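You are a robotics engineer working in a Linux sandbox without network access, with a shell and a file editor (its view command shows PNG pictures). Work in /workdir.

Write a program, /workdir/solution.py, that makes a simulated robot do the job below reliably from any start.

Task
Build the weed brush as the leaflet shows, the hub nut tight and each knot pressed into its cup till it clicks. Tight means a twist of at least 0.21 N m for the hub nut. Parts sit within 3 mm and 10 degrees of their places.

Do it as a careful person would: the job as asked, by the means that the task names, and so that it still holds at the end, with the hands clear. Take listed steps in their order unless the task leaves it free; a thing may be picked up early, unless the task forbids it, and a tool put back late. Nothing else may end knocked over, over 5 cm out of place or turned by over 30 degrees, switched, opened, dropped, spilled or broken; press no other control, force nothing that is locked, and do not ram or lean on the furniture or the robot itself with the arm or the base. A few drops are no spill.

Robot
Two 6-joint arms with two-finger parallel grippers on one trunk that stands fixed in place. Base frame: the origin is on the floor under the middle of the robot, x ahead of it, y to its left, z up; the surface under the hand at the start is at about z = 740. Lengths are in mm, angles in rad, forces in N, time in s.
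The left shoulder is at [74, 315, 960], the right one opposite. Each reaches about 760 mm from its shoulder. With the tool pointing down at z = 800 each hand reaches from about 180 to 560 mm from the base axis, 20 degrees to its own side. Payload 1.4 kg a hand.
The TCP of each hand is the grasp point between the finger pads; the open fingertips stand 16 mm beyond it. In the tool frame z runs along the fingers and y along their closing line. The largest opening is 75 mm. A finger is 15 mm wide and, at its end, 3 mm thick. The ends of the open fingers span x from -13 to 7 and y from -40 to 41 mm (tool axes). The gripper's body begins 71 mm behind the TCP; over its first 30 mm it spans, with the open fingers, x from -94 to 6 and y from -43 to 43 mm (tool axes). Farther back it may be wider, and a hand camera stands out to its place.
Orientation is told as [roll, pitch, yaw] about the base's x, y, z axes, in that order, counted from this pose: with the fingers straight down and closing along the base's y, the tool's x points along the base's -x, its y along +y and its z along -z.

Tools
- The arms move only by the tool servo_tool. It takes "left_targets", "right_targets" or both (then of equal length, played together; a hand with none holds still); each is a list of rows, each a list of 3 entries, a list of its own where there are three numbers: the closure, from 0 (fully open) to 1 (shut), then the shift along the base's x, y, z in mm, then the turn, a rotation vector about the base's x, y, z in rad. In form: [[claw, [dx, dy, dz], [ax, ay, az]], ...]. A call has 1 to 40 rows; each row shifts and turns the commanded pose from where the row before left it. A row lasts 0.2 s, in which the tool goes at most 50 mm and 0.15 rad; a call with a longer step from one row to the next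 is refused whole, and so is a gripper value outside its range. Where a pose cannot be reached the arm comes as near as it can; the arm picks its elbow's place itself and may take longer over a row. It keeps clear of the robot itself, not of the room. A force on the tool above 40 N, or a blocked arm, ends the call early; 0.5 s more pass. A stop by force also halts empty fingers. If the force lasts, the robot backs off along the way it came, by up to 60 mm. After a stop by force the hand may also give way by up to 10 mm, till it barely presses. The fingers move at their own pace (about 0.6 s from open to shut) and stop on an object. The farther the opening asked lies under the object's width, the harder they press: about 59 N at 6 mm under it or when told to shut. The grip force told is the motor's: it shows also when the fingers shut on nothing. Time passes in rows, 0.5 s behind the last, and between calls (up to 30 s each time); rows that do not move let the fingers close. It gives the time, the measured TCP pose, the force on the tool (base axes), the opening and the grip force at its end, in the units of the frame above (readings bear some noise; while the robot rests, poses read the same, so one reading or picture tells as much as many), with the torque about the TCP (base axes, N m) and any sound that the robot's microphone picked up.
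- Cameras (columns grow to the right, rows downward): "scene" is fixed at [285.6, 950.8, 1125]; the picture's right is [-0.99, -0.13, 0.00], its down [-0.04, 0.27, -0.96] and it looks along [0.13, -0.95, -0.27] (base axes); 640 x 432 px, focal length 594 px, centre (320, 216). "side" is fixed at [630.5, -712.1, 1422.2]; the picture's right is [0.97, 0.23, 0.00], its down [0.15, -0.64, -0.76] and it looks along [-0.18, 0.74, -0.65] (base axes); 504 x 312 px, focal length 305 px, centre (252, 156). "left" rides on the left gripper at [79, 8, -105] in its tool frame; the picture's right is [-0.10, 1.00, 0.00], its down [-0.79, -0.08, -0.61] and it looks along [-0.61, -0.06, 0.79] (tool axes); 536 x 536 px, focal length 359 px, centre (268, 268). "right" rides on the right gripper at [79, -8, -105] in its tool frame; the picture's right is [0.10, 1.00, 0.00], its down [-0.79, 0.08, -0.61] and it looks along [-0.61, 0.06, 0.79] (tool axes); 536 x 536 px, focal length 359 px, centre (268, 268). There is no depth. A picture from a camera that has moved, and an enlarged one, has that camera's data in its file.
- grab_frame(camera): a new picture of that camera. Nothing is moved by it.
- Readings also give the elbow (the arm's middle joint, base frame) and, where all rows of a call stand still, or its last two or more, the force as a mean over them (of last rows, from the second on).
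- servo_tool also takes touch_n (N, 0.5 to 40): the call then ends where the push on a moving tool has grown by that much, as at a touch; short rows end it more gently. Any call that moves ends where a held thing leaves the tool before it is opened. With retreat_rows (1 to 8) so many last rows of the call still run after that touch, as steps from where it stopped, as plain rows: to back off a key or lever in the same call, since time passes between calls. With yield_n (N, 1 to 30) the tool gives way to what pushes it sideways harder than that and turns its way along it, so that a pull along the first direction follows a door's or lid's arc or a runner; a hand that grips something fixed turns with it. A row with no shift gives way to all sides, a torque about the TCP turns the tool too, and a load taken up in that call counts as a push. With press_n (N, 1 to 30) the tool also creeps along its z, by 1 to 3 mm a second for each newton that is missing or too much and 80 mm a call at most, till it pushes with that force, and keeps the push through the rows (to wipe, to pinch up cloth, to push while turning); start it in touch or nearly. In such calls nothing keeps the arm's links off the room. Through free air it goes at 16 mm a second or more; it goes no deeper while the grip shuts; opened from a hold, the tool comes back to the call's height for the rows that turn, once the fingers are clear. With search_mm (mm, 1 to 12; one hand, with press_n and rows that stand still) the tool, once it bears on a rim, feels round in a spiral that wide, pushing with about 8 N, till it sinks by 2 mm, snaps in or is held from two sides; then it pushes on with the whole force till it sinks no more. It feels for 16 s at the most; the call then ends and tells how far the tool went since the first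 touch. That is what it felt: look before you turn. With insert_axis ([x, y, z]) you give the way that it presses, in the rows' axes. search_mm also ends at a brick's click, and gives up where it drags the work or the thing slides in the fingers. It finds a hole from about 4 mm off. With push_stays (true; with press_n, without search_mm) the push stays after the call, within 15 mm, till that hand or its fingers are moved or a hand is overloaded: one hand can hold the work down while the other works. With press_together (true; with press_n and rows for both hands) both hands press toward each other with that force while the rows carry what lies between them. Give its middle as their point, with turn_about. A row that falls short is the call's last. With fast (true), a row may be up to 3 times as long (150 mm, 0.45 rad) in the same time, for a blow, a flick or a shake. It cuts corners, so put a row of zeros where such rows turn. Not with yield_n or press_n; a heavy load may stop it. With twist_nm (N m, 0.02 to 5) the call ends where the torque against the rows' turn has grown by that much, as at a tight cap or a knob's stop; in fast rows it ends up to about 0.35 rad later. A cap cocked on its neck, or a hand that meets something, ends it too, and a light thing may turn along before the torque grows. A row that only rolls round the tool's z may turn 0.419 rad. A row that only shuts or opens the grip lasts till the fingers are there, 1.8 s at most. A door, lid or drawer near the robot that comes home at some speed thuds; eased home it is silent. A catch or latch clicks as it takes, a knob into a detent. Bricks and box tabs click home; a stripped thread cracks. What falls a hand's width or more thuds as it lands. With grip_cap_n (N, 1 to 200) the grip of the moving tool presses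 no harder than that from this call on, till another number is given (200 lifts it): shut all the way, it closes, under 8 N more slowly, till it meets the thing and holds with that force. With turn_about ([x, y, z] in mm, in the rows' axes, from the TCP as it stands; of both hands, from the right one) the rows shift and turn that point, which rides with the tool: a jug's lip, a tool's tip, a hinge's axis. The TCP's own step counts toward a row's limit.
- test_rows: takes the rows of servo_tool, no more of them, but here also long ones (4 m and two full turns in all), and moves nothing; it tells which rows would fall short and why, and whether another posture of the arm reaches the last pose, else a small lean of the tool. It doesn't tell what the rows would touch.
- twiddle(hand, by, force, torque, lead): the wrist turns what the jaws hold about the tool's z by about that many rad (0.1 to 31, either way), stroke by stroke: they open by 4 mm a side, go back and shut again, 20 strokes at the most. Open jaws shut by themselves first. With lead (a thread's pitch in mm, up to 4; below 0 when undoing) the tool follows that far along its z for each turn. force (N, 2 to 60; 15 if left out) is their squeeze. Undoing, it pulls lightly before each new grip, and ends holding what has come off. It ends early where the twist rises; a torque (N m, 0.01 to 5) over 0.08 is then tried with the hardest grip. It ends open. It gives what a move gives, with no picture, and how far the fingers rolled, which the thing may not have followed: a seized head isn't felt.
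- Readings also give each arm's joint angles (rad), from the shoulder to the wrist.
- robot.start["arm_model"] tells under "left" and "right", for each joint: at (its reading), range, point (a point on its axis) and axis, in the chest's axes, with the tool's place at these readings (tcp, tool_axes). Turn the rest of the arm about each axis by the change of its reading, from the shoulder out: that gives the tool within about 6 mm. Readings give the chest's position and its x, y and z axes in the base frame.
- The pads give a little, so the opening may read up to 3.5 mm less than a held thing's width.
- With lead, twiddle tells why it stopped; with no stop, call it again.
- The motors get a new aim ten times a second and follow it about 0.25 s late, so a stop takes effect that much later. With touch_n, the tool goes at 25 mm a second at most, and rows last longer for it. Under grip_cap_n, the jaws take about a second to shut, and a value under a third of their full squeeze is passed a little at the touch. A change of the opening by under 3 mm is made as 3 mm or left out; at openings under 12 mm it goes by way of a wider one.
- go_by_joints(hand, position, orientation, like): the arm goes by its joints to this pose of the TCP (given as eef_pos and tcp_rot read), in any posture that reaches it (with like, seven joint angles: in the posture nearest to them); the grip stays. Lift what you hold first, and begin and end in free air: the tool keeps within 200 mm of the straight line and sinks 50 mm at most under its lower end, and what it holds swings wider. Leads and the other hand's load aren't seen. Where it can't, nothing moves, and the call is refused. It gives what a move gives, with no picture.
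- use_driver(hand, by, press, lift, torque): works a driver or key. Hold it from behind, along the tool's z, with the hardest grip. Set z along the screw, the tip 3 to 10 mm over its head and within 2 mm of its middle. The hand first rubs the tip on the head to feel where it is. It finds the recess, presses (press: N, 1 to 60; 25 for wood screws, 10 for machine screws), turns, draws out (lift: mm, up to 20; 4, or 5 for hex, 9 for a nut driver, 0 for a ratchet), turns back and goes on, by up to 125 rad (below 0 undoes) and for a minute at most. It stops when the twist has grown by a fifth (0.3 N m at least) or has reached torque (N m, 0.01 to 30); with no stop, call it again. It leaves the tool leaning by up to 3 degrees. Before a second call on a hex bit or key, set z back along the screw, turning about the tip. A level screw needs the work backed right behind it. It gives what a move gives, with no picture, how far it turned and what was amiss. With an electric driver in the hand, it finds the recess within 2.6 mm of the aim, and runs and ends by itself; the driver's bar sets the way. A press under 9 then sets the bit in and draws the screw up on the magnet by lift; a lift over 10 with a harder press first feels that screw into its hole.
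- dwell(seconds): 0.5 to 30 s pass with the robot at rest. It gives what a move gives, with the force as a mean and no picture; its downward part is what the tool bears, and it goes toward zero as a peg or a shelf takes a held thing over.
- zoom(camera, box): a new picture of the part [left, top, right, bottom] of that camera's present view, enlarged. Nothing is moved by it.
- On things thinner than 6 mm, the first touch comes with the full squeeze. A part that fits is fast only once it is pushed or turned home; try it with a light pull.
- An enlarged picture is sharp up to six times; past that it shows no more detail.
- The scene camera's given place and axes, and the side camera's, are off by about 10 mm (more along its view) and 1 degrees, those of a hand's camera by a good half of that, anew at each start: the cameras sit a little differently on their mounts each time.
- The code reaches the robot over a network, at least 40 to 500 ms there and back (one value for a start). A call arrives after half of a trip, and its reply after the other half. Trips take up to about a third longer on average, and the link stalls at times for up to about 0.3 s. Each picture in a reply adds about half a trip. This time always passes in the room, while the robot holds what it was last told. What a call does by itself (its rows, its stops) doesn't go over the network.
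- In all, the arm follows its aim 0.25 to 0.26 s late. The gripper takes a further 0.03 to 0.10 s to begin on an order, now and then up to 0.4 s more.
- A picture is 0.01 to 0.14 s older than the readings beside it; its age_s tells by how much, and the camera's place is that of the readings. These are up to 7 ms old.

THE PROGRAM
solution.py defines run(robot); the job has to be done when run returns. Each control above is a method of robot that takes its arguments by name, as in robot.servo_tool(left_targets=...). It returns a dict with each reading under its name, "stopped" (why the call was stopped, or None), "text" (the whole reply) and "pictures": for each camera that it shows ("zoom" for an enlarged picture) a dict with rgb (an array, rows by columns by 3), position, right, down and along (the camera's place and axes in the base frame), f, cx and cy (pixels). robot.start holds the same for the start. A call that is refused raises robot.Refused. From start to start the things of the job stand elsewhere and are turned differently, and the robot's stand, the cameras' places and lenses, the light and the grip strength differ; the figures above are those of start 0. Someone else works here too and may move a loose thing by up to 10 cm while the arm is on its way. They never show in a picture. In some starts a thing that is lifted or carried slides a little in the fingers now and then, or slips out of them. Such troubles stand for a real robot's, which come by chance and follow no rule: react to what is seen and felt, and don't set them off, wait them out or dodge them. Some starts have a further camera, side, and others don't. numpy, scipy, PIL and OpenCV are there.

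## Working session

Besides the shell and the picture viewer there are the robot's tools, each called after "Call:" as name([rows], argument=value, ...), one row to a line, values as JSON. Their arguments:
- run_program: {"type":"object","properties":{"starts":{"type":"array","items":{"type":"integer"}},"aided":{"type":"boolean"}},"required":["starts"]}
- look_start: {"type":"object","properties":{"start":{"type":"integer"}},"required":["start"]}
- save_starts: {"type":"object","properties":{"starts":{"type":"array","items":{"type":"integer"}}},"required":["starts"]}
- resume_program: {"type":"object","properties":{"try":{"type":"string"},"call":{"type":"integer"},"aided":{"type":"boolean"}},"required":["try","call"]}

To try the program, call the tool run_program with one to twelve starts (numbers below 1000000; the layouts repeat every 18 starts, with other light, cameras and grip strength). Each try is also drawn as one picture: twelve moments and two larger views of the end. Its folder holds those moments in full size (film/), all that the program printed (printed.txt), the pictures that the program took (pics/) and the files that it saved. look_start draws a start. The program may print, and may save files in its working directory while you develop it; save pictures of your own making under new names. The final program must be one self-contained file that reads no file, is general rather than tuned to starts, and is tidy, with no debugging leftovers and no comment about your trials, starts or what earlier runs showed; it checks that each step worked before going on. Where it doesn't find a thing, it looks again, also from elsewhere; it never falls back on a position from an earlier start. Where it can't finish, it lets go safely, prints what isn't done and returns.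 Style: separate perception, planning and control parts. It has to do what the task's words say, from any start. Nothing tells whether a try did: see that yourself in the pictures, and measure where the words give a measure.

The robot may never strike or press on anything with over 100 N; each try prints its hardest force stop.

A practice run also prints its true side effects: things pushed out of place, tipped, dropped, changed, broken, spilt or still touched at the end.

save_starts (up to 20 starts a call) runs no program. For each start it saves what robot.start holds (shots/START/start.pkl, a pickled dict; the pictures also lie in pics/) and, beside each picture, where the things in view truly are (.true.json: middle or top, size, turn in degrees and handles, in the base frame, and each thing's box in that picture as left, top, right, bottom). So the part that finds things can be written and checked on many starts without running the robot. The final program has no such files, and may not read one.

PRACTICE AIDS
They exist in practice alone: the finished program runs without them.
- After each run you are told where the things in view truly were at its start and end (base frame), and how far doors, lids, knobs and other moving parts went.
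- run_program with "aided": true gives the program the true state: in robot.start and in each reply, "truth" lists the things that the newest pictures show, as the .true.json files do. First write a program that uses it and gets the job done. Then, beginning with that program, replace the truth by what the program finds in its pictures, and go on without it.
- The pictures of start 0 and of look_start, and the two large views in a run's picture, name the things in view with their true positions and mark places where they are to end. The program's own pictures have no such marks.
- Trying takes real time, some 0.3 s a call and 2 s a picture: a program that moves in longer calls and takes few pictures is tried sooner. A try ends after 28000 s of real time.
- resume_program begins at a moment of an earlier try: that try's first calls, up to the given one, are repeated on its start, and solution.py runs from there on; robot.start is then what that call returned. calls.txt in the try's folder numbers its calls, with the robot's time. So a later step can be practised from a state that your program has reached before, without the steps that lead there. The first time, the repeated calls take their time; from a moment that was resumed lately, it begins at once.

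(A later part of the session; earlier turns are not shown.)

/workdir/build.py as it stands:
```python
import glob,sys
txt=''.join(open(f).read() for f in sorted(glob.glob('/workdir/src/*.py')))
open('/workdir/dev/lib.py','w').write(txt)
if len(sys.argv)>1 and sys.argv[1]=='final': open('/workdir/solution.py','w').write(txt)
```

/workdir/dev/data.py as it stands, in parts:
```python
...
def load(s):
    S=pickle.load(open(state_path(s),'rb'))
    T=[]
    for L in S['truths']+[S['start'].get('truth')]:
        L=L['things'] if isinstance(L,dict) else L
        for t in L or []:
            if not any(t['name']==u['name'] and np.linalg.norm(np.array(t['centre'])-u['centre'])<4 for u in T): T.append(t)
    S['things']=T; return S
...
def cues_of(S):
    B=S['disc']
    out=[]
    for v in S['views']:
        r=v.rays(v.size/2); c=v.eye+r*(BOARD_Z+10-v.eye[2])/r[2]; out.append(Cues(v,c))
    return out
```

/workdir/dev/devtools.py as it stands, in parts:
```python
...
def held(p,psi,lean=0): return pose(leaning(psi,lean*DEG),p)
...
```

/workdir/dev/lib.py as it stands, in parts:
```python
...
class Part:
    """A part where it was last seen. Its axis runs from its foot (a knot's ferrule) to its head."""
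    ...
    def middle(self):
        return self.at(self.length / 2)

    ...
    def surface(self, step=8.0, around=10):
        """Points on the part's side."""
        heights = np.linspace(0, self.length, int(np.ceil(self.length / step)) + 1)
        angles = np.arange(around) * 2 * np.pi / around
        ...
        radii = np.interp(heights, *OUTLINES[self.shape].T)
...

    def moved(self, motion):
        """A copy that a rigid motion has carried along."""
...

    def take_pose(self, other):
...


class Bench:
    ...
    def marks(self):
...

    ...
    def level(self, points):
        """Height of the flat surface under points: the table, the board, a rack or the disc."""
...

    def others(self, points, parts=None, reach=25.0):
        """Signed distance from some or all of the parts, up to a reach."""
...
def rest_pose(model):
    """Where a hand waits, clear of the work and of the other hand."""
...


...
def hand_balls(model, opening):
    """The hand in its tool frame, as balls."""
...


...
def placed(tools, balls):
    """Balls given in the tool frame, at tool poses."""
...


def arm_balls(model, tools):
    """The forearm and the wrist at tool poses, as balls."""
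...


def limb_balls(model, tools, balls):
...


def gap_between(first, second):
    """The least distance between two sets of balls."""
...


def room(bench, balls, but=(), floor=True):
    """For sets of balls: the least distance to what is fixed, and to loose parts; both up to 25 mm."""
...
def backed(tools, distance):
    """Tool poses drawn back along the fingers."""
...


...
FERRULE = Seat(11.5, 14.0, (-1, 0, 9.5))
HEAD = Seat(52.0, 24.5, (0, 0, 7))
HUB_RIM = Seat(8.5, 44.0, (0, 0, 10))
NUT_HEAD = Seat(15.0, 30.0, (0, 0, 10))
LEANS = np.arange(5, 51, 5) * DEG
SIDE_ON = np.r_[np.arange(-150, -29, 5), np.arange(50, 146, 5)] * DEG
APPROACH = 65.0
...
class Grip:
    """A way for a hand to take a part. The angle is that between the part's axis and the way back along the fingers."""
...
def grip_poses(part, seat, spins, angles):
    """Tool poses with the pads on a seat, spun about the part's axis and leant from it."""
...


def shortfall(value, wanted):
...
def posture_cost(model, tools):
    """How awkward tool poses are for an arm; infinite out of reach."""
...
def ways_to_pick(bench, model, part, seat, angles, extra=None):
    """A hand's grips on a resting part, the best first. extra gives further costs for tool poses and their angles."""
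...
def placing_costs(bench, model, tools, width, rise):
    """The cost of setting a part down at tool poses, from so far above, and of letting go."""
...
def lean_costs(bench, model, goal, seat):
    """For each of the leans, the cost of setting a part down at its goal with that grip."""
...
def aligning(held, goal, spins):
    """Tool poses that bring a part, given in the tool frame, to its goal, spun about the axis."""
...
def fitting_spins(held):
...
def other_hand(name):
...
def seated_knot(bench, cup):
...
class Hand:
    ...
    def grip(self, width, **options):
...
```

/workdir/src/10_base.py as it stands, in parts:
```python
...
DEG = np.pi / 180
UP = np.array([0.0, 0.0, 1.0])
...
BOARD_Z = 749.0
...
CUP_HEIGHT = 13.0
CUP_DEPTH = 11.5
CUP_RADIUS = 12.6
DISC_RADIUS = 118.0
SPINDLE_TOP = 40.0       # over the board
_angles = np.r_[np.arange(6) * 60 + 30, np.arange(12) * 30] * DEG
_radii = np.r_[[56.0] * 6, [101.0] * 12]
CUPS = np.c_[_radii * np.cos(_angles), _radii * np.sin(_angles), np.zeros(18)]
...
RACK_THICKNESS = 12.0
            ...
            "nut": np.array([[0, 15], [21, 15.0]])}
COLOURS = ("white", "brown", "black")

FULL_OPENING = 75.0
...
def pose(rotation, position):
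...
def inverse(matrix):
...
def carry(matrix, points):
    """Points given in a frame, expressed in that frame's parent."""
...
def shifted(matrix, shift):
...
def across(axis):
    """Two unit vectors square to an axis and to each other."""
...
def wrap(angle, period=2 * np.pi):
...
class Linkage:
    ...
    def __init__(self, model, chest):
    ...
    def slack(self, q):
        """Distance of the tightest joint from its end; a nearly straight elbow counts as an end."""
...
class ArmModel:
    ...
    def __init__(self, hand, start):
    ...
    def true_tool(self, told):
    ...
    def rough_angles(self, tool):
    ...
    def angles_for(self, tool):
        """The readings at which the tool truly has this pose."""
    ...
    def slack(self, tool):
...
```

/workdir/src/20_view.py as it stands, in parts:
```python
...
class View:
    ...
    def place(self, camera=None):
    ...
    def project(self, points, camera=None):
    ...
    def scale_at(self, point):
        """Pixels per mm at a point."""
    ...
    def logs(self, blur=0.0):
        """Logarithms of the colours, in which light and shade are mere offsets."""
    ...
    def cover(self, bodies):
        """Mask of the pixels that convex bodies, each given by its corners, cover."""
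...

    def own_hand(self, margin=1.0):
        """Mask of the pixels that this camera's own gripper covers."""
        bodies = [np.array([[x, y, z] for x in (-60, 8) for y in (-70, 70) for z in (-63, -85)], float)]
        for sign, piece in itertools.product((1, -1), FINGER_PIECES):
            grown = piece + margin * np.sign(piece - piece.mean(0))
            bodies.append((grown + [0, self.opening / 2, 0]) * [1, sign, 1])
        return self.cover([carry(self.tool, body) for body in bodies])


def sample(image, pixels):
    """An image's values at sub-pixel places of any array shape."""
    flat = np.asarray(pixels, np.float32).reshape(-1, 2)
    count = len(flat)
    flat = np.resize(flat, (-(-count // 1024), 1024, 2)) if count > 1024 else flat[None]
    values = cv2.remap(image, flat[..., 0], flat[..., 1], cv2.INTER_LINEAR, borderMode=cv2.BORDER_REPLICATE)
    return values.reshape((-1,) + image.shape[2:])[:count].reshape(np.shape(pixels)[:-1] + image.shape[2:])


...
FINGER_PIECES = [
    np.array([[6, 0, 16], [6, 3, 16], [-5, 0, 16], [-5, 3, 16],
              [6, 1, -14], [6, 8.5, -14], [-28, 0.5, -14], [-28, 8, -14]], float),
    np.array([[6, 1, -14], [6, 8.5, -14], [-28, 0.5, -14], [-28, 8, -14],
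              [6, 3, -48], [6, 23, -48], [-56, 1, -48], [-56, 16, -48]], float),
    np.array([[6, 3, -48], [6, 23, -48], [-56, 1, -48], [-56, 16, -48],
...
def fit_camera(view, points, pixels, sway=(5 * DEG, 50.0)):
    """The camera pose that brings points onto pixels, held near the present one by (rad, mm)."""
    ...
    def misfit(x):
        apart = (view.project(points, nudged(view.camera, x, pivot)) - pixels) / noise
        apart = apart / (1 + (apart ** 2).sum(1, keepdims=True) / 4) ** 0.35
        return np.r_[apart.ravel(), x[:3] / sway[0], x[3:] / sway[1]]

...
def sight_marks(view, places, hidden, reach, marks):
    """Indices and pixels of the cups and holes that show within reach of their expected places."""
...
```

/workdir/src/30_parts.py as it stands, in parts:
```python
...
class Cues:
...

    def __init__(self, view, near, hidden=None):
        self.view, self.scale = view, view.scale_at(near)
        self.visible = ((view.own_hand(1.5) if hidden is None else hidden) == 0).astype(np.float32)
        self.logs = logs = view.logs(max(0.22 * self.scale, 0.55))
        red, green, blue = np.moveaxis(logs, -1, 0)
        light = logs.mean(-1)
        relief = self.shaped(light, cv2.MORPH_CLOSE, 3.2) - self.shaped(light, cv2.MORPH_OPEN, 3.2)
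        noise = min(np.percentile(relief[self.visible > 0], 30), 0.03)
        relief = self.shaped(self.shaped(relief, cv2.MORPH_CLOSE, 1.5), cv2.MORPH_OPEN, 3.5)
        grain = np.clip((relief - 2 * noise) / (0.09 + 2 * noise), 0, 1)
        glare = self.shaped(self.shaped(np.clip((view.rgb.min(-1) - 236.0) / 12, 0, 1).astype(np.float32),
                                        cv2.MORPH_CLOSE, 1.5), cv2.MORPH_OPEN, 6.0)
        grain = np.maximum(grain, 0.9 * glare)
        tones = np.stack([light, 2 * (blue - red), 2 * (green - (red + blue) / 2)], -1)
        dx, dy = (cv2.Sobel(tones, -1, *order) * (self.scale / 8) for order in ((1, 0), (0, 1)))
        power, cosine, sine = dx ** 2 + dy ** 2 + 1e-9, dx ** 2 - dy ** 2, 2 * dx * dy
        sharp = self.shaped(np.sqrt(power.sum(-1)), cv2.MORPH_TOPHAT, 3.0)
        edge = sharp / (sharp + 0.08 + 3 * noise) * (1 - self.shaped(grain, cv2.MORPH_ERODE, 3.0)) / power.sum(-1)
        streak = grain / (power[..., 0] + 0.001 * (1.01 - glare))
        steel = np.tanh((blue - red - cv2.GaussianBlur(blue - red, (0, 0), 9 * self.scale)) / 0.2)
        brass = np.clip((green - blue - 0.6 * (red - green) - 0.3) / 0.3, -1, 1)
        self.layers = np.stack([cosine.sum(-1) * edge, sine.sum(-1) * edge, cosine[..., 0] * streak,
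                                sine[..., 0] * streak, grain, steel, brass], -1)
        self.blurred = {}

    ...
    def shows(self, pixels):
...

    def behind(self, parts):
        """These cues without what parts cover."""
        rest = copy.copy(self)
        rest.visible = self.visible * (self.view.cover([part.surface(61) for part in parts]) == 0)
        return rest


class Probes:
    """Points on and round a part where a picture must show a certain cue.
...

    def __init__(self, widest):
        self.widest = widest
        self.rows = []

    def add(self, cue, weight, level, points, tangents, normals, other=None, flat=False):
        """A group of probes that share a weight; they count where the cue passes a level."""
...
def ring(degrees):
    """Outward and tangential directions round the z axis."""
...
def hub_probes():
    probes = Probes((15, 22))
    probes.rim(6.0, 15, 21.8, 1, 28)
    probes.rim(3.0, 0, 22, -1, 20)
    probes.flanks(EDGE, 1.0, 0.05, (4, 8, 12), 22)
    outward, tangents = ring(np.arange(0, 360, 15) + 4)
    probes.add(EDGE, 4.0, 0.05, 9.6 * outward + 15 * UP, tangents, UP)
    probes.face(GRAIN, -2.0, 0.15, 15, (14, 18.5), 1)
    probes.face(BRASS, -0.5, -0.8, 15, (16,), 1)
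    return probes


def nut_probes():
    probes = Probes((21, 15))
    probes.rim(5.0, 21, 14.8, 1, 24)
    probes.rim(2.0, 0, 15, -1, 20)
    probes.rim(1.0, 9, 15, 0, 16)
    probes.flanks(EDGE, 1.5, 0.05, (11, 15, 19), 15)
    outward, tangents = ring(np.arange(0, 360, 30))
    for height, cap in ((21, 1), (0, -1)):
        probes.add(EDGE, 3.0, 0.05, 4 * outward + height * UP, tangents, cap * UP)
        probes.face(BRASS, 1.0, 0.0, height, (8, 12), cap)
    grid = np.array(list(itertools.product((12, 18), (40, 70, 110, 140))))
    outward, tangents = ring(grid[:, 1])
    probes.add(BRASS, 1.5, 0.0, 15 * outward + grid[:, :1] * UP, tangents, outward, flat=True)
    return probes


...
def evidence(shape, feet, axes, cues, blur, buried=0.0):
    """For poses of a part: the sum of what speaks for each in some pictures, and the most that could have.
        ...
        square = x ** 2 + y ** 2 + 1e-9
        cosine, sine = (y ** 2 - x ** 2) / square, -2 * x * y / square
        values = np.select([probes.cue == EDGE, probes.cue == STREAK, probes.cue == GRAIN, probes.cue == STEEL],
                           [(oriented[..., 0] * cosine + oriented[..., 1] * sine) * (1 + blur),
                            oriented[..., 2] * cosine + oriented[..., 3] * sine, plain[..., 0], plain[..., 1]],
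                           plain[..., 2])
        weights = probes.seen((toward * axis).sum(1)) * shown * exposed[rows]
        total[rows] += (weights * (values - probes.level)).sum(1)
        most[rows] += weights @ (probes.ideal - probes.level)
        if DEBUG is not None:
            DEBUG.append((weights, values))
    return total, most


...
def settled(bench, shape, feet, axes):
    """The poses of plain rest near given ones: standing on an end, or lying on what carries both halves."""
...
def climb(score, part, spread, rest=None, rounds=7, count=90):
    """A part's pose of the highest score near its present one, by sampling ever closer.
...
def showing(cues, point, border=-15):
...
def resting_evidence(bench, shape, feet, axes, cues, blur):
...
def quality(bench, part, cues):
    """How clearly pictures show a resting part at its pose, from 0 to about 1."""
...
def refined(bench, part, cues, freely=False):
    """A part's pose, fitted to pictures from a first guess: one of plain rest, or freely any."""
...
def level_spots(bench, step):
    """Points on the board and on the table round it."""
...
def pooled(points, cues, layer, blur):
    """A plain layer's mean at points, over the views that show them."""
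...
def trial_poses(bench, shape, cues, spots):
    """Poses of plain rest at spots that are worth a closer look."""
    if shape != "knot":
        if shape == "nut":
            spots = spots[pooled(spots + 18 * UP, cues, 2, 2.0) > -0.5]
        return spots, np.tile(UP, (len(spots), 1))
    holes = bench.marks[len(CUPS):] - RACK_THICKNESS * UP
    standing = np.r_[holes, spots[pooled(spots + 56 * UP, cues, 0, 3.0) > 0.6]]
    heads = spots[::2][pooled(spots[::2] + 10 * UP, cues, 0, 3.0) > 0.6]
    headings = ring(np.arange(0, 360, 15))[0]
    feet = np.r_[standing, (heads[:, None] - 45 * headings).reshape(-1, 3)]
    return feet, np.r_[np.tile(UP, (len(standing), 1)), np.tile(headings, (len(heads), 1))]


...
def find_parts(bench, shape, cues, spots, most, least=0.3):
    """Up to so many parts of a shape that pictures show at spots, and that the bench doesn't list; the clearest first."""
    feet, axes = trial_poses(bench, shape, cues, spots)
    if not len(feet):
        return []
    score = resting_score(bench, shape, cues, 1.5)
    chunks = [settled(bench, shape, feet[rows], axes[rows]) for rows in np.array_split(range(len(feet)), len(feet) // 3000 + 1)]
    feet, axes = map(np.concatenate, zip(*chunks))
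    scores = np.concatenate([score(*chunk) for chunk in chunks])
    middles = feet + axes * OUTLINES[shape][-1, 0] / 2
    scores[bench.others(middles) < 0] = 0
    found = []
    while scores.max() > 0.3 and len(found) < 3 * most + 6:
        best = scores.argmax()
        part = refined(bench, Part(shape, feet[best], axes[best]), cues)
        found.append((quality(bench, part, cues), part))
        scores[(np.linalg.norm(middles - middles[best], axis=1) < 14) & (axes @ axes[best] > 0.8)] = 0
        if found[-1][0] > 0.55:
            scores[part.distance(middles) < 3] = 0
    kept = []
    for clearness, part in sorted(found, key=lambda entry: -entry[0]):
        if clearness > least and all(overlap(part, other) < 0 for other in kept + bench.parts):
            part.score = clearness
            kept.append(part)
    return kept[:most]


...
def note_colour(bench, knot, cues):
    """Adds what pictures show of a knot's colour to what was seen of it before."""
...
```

```bash
cd /workdir && cat > src/50_moves.py <<'EOF'


# ---- from hand to hand ---------------------------------------------------------------

@dataclass
class Handover:
    giver: np.ndarray    # tool pose
    grip: Grip           # the taker's


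def sphere_points(count):
    """Directions spread evenly over a sphere."""
    z = np.linspace(-1, 1, count + 2)[1:-1]
    return ring(np.arange(count) * 137.508)[0] * np.sqrt(1 - z ** 2)[:, None] + z[:, None] * UP


def meeting_cost(taker, giver_balls, held, tool, opening):
    """How near two hands come, and how much the giver hides the knot; all is given in the giver's tool frame."""
    balls = hand_balls(taker, opening)
    gap = min(gap_between(placed(shifted(backed(tool, taking), giving * UP), balls), giver_balls)
              for taking, giving in ((0, 0), (25, 0), (APPROACH, 0), (0, 20), (0, 50)))
    eye = carry(backed(tool, APPROACH), taker.told_mount[:3, 3])
    sight = eye + np.linspace(0, 0.85, 12)[:, None] * (held.middle - eye)
    hiding = shortfall(gap_between(np.c_[sight, np.zeros(12)], giver_balls), 12)
    return 0.02 * shortfall(gap, 20) ** 2 + 0.02 * hiding ** 2 if gap > 8 else np.inf


def plan_handover(bench, giver, taker, held, width, seat, angles, angle_costs):
    """Where one hand presents a knot and how the other takes it by a seat, or None."""
    count, opening = 24, seat.width + 20
    spins = np.arange(count) * 2 * np.pi / count
    best_few = [index for index in np.argsort(angle_costs)[:4] if np.isfinite(angle_costs[index])]
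    giver_balls = hand_balls(giver, width + 12)
    takings = [(grip_poses(held, seat, spin, angles[index]), angles[index], angle_costs[index])
               for index in best_few for spin in spins]
    costs = np.array([cost + meeting_cost(taker, giver_balls, held, tool, opening) for tool, _, cost in takings])
    chosen = np.argsort(costs)[:min(np.isfinite(costs).sum(), 14)]
    if not len(chosen):
        return None
    turns = np.concatenate([aligning(held, Part("knot", -axis * held.length / 2, axis), spins) for axis in sphere_points(110)])
    places = np.array(list(itertools.product((330, 390, 450, 510), (-70, 0, 70), [BOARD_Z + 135])))
    aside = 4.0 * (bench.level(places) < BOARD_Z) + 0.5 * (np.linalg.norm(places[:, :2] - bench.disc[:2, 3], axis=1) < 130)
    presented = np.concatenate([shifted(turns, place) for place in places])
    own = posture_cost(giver, presented) + np.repeat(aside, len(turns)) + 2 * shortfall(-presented[:, 2, 2], 0.3)
    few = np.argsort(own)[:min(np.isfinite(own).sum(), 2500)]
    taken = presented[few][:, None] @ np.array([takings[index][0] for index in chosen])
    total = own[few, None] + costs[chosen] + posture_cost(taker, taken) + 2 * shortfall(-taken[..., 2, 2], 0.3)
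    for row, column in zip(*np.unravel_index(np.argsort(total, None)[:min(np.isfinite(total).sum(), 300)], total.shape)):
        giving, taking = presented[few[row]], taken[row, column]
        ways = [np.array([tool, backed(tool, APPROACH)]) for tool in (giving, taking)]
        limbs = [limb_balls(model, way, hand_balls(model, opening)) for model, way in zip((giver, taker), ways)]
        if (min(np.min(room(bench, limb)) for limb in limbs) > 12
                and all(model.slack(way).min() > 6 * DEG for model, way in zip((giver, taker), ways))
                and min(gap_between(arm_balls(giver, giving), limbs[1][0]),
                        gap_between(arm_balls(taker, taking), limbs[0][0])) > 10):
            return Handover(giving, Grip(taker.hand, seat, takings[chosen[column]][1], taking, opening, total[row, column]))
    return None


# ---- through the air -----------------------------------------------------------------

def curve(corners, count):
    """A Bezier curve of joint angles."""
    share = np.linspace(0, 1, count)[:, None]
    points = [np.tile(corner, (count, 1)) for corner in corners]
    while len(points) > 1:
        points = [(1 - share) * a + share * b for a, b in zip(points, points[1:])]
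    return points[0]


def plan_route(bench, model, start, goal, balls, obstacle):
    """Joint readings on a clear way from those at the start to a tool pose, or None. obstacle is the other arm."""
    end, home = model.angles_for(goal), model.angles_for(rest_pose(model))
    shoulder, elbow = np.eye(6)[1] * -DEG, (np.eye(6)[2] - np.eye(6)[1]) * DEG
    lifts = [[], [start + 10 * shoulder, end + 10 * shoulder], [start + 22 * shoulder, end + 22 * shoulder],
             [start + 15 * shoulder] * 2 + [end + 15 * shoulder] * 2, [start + 30 * shoulder] * 2 + [end + 30 * shoulder] * 2,
             [start + 30 * elbow, end + 30 * elbow], [start + 30 * elbow, home, end + 30 * elbow],
             [start + 25 * shoulder, home, home, end + 25 * shoulder]]
    best, best_margin = None, -np.inf
    for lift in lifts:
        path = curve([start] + lift + [end], 48)
        tools = model.true_tool(path)
        limbs = limb_balls(model, tools, balls)
        gaps = np.min([*room(bench, limbs), [gap_between(limb, obstacle) - 8 for limb in limbs]], axis=0)
        steps = np.linalg.norm(np.diff(limbs[..., :3], axis=0), axis=2).min(1)
        gone = np.r_[0, np.cumsum(steps)]
        wanted = np.minimum(np.minimum(gaps[0] + 0.15 * gone, gaps[-1] + 0.15 * (gone[-1] - gone)) - 1.5, 16)
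        margin = (gaps - wanted).min()
        if margin > best_margin and (gaps > min(gaps[0], gaps[-1], 6) - 2).all() and model.linkage.slack(path[8:-8]).min() > 0:
            best, best_margin = path, margin
        if best_margin > 0:
            break
    return best


# ---- the hub and the nut ---------------------------------------------------------------

def seated_hub(bench):
    return Part("hub", bench.disc[:3, 3] - HUB_DEPTH * UP, UP, corner=bench.disc[:3, 0])


def nut_at(bench, height):
    """The nut on the spindle, at a height over its seat."""
    return Part("nut", seated_hub(bench).at(15 + height), UP)


def plan_carry(bench, models, part, goal, seat):
    """The best grip by which one hand can take a part and set it down at its goal, or None."""
    grips = []
    for model in models.values():
        if part.corner is None:
            leans = lean_costs(bench, model, goal, seat)

            def placing(tools, angles):
                return leans[np.searchsorted(LEANS, angles)]
        else:
            def placing(tools, angles):
                goals = np.array([aligning(part.moved(inverse(tool)), goal, fitting_spins(part)) for tool in tools])
                return placing_costs(bench, model, goals, seat.width, 40).min(1) + ((angles - 15 * DEG) / (25 * DEG)) ** 2
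        grips += ways_to_pick(bench, model, part, seat, LEANS, placing)[:1]
    return min(grips, key=lambda grip: grip.cost, default=None)


def longest_stroke(bench, model, tools):
    """The longest run of usable poses among some that go once round the nut, clockwise."""
    usable = np.isfinite(placing_costs(bench, model, tools, NUT_HEAD.width + 6, 5)) & (model.slack(tools) > 6 * DEG)
    usable &= abs(model.rough_angles(tools)[:, 4]) < 50 * DEG
    order = np.roll(np.arange(len(tools)), -usable.argmin())
    runs = [list(run) for good, run in itertools.groupby(order, usable.__getitem__) if good]
    return tools[max(runs, key=len, default=[])]


CLOCKWISE = -np.arange(0, 360, 4) * DEG


def plan_strokes(bench, models):
    """The hand that turns the nut farthest in one stroke, and its poses along that stroke at the nut's seat."""
    strokes = [(name, longest_stroke(bench, model, grip_poses(nut_at(bench, 0), NUT_HEAD, CLOCKWISE, lean)), lean)
               for name, model in models.items() for lean in LEANS[:8]]
    return max(strokes, key=lambda stroke: len(stroke[1]) - 0.3 * stroke[2] / DEG)[:2]


def places_to_lay(bench, part):
    """Resting poses that are free for a part that has to be put down, the roomiest first."""
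    spots = level_spots(bench, 30.0)
    spots = spots[(spots[:, 2] >= BOARD_Z) & (np.linalg.norm(spots - bench.disc[:3, 3], axis=1) > DISC_RADIUS + 35)]
    spots = spots[np.ptp(bench.level(spots[:, None] + 36 * ring(np.arange(0, 360, 45))[0]), axis=1) < 1]
    if part.shape == "knot":
        holes = bench.marks[len(CUPS):] - RACK_THICKNESS * UP
        feet = np.r_[holes, np.repeat(spots, 8, axis=0)]
        axes = np.r_[np.tile(UP, (len(holes), 1)), np.tile(ring(np.arange(0, 360, 45))[0], (len(spots), 1))]
        feet = feet - 30 * axes * [1, 1, 0]
    else:
        feet, axes = spots, np.tile(UP, (len(spots), 1))
    places = [replace(part, foot=foot, axis=axis, corner=None) for foot, axis in zip(*settled(bench, part.shape, feet, axes))]
    spare = np.array([bench.others(place.at(np.linspace(0, part.length, 4)), reach=45).min() for place in places])
    return [places[index] for index in np.argsort(-spare, kind="stable") if spare[index] > 30]
EOF
python3 - <<'EOF'
p='/workdir/src/10_base.py'; s=open(p).read()
s=s.replace("CUP_DEPTH = 11.5\n","CUP_DEPTH = 11.5\nHUB_DEPTH = 12.5         # of the seated hub's foot under the cups' rims\nTHREAD_LENGTH = 8.0      # that the nut travels\nTHREAD_PITCH = 1.25\n")
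s=s.replace('COLOURS = ("white", "brown", "black")','COLOURS = ("white", "brown", "black")\nCOUNTS = {"hub": 1, "nut": 1, "knot": len(CUPS)}')
open(p,'w').write(s)

p='/workdir/src/20_view.py'; s=open(p).read()
old=s[s.index('    def own_hand('):s.index('def sample(')]
s=s.replace(old,'''    def own_hand(self, margin=1.0):
        """Mask of the pixels that this camera's own gripper covers."""
        return self.cover(gripper_bodies(self.tool, self.opening, margin))


def gripper_bodies(tool, opening, margin):
    """A gripper's body and fingers, each by its corners."""
    bodies = [np.array([[x, y, z] for x in (-96, 8) for y in (-50, 50) for z in (-66, -100)], float)]
    for sign, piece in itertools.product((1, -1), FINGER_PIECES):
        grown = piece + margin * np.sign(piece - piece.mean(0))
        bodies.append((grown + [0, opening / 2, 0]) * [1, sign, 1])
    return [carry(tool, body) for body in bodies]


''')
s=s.replace("return np.r_[apart.ravel(), x[:3] / sway[0], x[3:] / sway[1]]","return np.r_[apart.ravel(), x[:3] / sway[0], x[3:] / np.asarray(sway[1])]")
open(p,'w').write(s)

p='/workdir/src/30_parts.py'; s=open(p).read()
s=s.replace('''    def __init__(self, widest):
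        self.widest = widest''','''    def __init__(self, widest, contrast=1.0):
        self.widest, self.contrast = widest, contrast''')
s=s.replace("Probes((15, 22))","Probes((15, 22), 1.9)").replace("Probes((21, 15))","Probes((21, 15), 1.7)")
s=s.replace("most[rows] += weights @ (probes.ideal - probes.level)","most[rows] += probes.contrast * weights @ (probes.ideal - probes.level)")
s=s.replace('''    def __init__(self, view, near, hidden=None):
        self.view, self.scale = view, view.scale_at(near)
        self.visible = ((view.own_hand(1.5) if hidden is None else hidden) == 0).astype(np.float32)''','''    def __init__(self, view, near):
        self.view, self.scale = view, view.scale_at(near)
        self.visible = (view.own_hand(1.5) == 0).astype(np.float32)''')
s=s.replace('''    def behind(self, parts):
        """These cues without what parts cover."""
        rest = copy.copy(self)
        rest.visible = self.visible * (self.view.cover([part.surface(61) for part in parts]) == 0)
        return rest
''','''    def behind(self, bodies):
        """These cues without what some bodies, each given by its corners, cover."""
        rest = copy.copy(self)
        rest.visible = self.visible * (self.view.cover(bodies) == 0)
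        return rest

    def of(self, part, parts):
        """These cues without what stands between the camera and a part."""
        away = np.linalg.norm(part.middle - self.view.eye)
        return self.behind([other.surface(61) for other in parts if other is not part
                            and np.linalg.norm(other.at(0.8 * other.length) - self.view.eye) < away - 25])
''')
s=s.replace('''    standing = np.r_[holes, spots[pooled(spots + 56 * UP, cues, 0, 3.0) > 0.6]]
    heads = spots[::2][pooled(spots[::2] + 10 * UP, cues, 0, 3.0) > 0.6]
''','''    holes = holes[cdist(holes[:, :2], spots[:, :2]).min(1) < 5]
    standing = np.r_[holes, spots[pooled(spots + 56 * UP, cues, 0, 3.0) > 0.6]]
    heads = spots[::2][(pooled(spots[::2] + 10 * UP, cues, 0, 3.0) > 0.6) & (bench.others(spots[::2] + 10 * UP) > 0)]
''')
s=s.replace("            part.score = clearness\n","")
s+='''

def hexagon_corner(hub, cues):
    """The direction of a corner of the hub's six-sided hole."""
    plane = np.array(across(hub.axis))
    angles = np.arange(0, 60, 0.5)
    outward, tangents = (directions[:, :2] @ plane for directions in ring(np.add.outer(angles, np.arange(30, 360, 60)).ravel()))
    sides = hub.at(hub.length) + outward * np.linspace(7, 10.5, 15)[:, None, None] + tangents * np.linspace(-3.2, 3.2, 7)[:, None, None, None]
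    total = np.zeros(len(angles))
    for cue in cues:
        light = cue.logs.mean(-1)
        inside, outside = (cue.view.project(sides + step * outward) for step in (-0.3, 0.3))
        change = (sample(light, outside) - sample(light, inside)) * cue.shows(outside)
        total += np.sqrt(abs(change.mean(0)).max(0)).reshape(len(angles), 6).sum(1)
    return ring([angles[ndimage.gaussian_filter1d(total, 4, mode="wrap").argmax()]])[0][0, :2] @ plane


def best_fit(bench, part, cues):
    """A resting part's pose from a guess, and how clearly it shows there; plain rest goes before any other pose."""
    fit = refined(bench, part, cues)
    clearness = quality(bench, fit, cues)
    if clearness < 0.55:
        free = max((refined(bench, guess, cues, freely=True) for guess in (part, fit)), key=lambda pose: quality(bench, pose, cues))
        if quality(bench, free, cues) > 1.2 * clearness + 0.06:
            return free, quality(bench, free, cues)
    return fit, clearness


def take_in(bench, part, fit, cues):
    """Notes a part's new pose, and its colour or its hexagon."""
    part.take_pose(fit)
    if part.shape == "knot":
        note_colour(bench, part, cues)
    if part.shape == "hub":
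        part.corner = hexagon_corner(part, showing(cues, part.middle))


def review(bench, cues, spots):
    """Brings the bench's list of loose parts up to date with what pictures show of some spots."""
    for part in [part for part in bench.parts if not part.fitted and cdist([part.middle[:2]], spots[:, :2]).min() < 10]:
        clear = [cue.of(part, bench.parts) for cue in showing(cues, part.middle, 5)]
        if resting_evidence(bench, part.shape, part.foot[None], part.axis[None], clear, 0.5)[1][0] > 2.2:
            fit, clearness = best_fit(bench, part, clear)
            if clearness > 0.33:
                take_in(bench, part, fit, clear)
            else:
                bench.parts.remove(part)
    for shape, count in COUNTS.items():
        missing = count - sum(part.shape == shape for part in bench.parts)
        if missing > 0 or shape == "knot":
            for part in find_parts(bench, shape, cues, spots, max(missing, 2), 0.28 if missing > 2 else 0.36):
                take_in(bench, part, best_fit(bench, part, cues)[0], [cue.of(part, bench.parts) for cue in cues])
                bench.parts.append(part)


# ---- what a hand holds, and where it is to go -----------------------------------------

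def seen_in_hand(guess, pivot, cue, sway):
    """A held part's pose from a picture, and how clearly it shows there.

    What the picture leaves open stays as in the guess, from which the part may stray by about sway (mm, rad).
    """
    def score(blur):
        def at(feet, axes):
            shift = np.linalg.norm(feet + pivot * axes - guess.at(pivot), axis=1) / sway[0]
            tilt = np.linalg.norm(axes - guess.axis, axis=1) / sway[1]
            return evidence(guess.shape, feet, axes, [cue], blur)[0] - 0.12 * (np.log1p(shift ** 2) + np.log1p(tilt ** 2))
        return at

    fits = []
    for stages in ([(1.5, (2.0, 0.04))], [(3.0, (6.0, 0.2)), (1.5, (2.0, 0.06))]):
        fit = guess
        for blur, spread in stages + [(0.5, (0.8, 0.02)), (0.3, (0.4, 0.01))]:
            fit = climb(score(blur), fit, spread)
        total, most = evidence(fit.shape, fit.foot[None], fit.axis[None], [cue], 0.5)
        fits.append((fit, total[0] / (most[0] + 0.5)))
        if fits[-1][1] > 0.55:
            break
    return max(fits, key=lambda entry: entry[1])


def disc_error(view, bench, hiding, reach=4.5):
    """The motion that takes the disc from where the bench lists it to where a close picture shows it, or None."""
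    hidden = view.own_hand(2) | view.cover([part.surface(61) for part in bench.parts + hiding])
    places = bench.marks
    found, pixels = sight_marks(view, places, hidden, reach, range(len(CUPS)))
    if not len(found):
        return None
    return view.camera @ inverse(fit_camera(view, places[found], pixels, sway=(0.2 * DEG, (2.0, 2.0, 0.6))))
'''
open(p,'w').write(s)
EOF
python3 build.py; cat > tmp/t.py <<'EOF'
import sys; sys.path.insert(0,'/workdir/dev')
from data import *
for s in range(18,36):
    S=load(s); M,b=pickle.load(open(f'tmp/bench{s}.pkl','rb')); C=cues_of(S); h=b.parts[0]; n=b.parts[1]
    h.corner=hexagon_corner(h,showing(C,h.middle)); t=[t for t in S['things'] if t['name']=='drive hub'][0]
    e=wrap(np.arctan2(h.corner[1],h.corner[0])/DEG-t['yaw']-30,60); t0=time.process_time()
    g=plan_carry(b,M,h,seated_hub(b),HUB_RIM); g2=plan_carry(b,M,n,nut_at(b,8),NUT_HEAD); nm,st=plan_strokes(b,M)
    f=lambda g: g and '%s %.0f %.1f'%(g.hand,g.angle/DEG,g.cost)
    t1=time.process_time(); k=[k for k in b.parts if k.shape=='knot' and k.axis[2]<.3][0]; nA='left' if k.foot[1]>0 else 'right'; gr=ways_to_pick(b,M[nA],k,FERRULE,SIDE_ON)
    out=''
    if gr:
        held_=k.moved(inverse(gr[0].tool)); t2=time.process_time(); H=plan_handover(b,M[nA],M[other_hand(nA)],held_,14,HEAD,LEANS,lean_costs(b,M[other_hand(nA)],seated_knot(b,s%18),HEAD))
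        out=H and ('%.0f'%(gr[0].angle/DEG),f(H.grip),H.giver[:3,3].round(),(M[nA].rough_angles(H.giver)/DEG).round()[3:],(M[other_hand(nA)].rough_angles(H.grip.tool)/DEG).round()[3:],'t%.1f'%(time.process_time()-t2))
    print(s,'hex %.1f'%e,'hub',f(g),'nut',f(g2),'stroke',nm,len(st)*4,'lean %.0f'%(np.arccos(-st[0,2,2])/DEG),'t%.1f'%(t1-t0),*(out or ['-']))
EOF
OMP_NUM_THREADS=1 ./py tmp/t.py
```

```text
18 hex 0.0 hub left 10 2.4 nut right 20 0.0 stroke left 224 lean 10 t0.8 -75 right 35 1.5 [348.  73. 888.] [ 52.  13. -35.] [-44.  31. -73.] t0.2
19 hex 1.5 hub left 5 2.2 nut right 20 0.0 stroke left 228 lean 10 t0.6 -65 left 15 1.9 [395. -86. 885.] [37. -4. 98.] [-44.   3. -63.] t0.2
20 hex 0.5 hub right 5 1.7 nut left 15 0.0 stroke right 228 lean 5 t1.3 -85 left 15 1.0 [342. -85. 880.] [ 52. -39.  64.] [-32.  -7.  10.] t0.3
21 hex 0.5 hub left 15 2.8 nut right 20 0.1 stroke left 156 lean 30 t0.5 -
22 hex 1.0 hub right 5 1.7 nut right 5 0.2 stroke right 232 lean 5 t1.3 80 left 20 2.8 [333.  54. 871.] [-31. -20. -36.] [14. 28. 61.] t0.2
23 hex -0.5 hub left 5 1.9 nut right 15 0.0 stroke right 232 lean 5 t0.8 -85 left 25 1.3 [337. -88. 878.] [ 65. -39.  76.] [-34.   6. -28.] t0.2
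24 hex -5.2 hub right 5 2.5 nut left 15 0.0 stroke left 232 lean 5 t1.0 -65 right 30 1.2 [342.  79. 877.] [ 62.  33. -49.] [-26.  14.  -8.] t0.2
25 hex 1.0 hub left 5 2.5 nut left 15 0.0 stroke left 228 lean 10 t0.9 -65 left 30 1.1 [344. -79. 879.] [ 63. -29.  50.] [-32. -20.  10.] t0.2
26 hex 1.0 hub left 5 1.7 nut right 15 0.0 stroke left 228 lean 5 t1.2 -90 right 35 2.0 [347.  81. 883.] [ 52.  40. -43.] [-21.   1. -95.] t0.2
27 hex 0.0 hub left 5 2.6 nut right 20 0.0 stroke left 176 lean 15 t0.8 115 right 35 1.0 [370. -56. 875.] [-47. -18.  -9.] [ 64. -11.  49.] t0.2
28 hex 0.0 hub left 25 4.1 nut right 30 0.4 stroke left 128 lean 40 t0.5 -90 left 15 0.8 [406. -83. 885.] [ 63. -29.  54.] [-50.  -8.  64.] t0.3
29 hex -0.5 hub left 5 1.8 nut right 15 0.0 stroke left 228 lean 5 t0.9 -90 left 15 1.1 [342. -86. 880.] [ 48. -43.  61.] [-30.  -8.  13.] t0.3
30 hex 0.0 hub left 15 2.8 nut right 20 0.0 stroke left 156 lean 20 t0.9 80 right 10 2.0 [386. -55. 871.] [-31.   1.  20.] [ 40. -15.  79.] t0.2
31 hex 0.0 hub left 15 2.8 nut right 25 0.2 stroke left 164 lean 20 t0.6 -70 left 20 0.7 [401. -84. 882.] [ 53. -23.  71.] [-41.   1.  13.] t0.3
32 hex -0.5 hub left 5 1.9 nut right 15 0.4 stroke left 228 lean 5 t0.7 -70 left 25 1.1 [336. -87. 881.] [ 66. -26.  87.] [-34.  19. -15.] t0.3
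33 hex -3.4 hub left 5 2.2 nut right 15 0.0 stroke left 228 lean 5 t1.1 75 left 30 4.3 [332. -16. 872.] [-27. -21. -41.] [ 1. 37. 55.] t0.2
34 hex -4.0 hub left 50 8.5 nut right 20 0.0 stroke right 152 lean 35 t0.9 -65 right 35 1.7 [401.  82. 877.] [ 59.  39. -63.] [-34.   4. -14.] t0.2
35 hex -0.5 hub left 5 2.1 nut right 15 0.0 stroke right 232 lean 5 t0.9 85 right 15 1.6 [319. -54. 874.] [-13.  -7.   4.] [ 48. -26.  74.] t0.2
```

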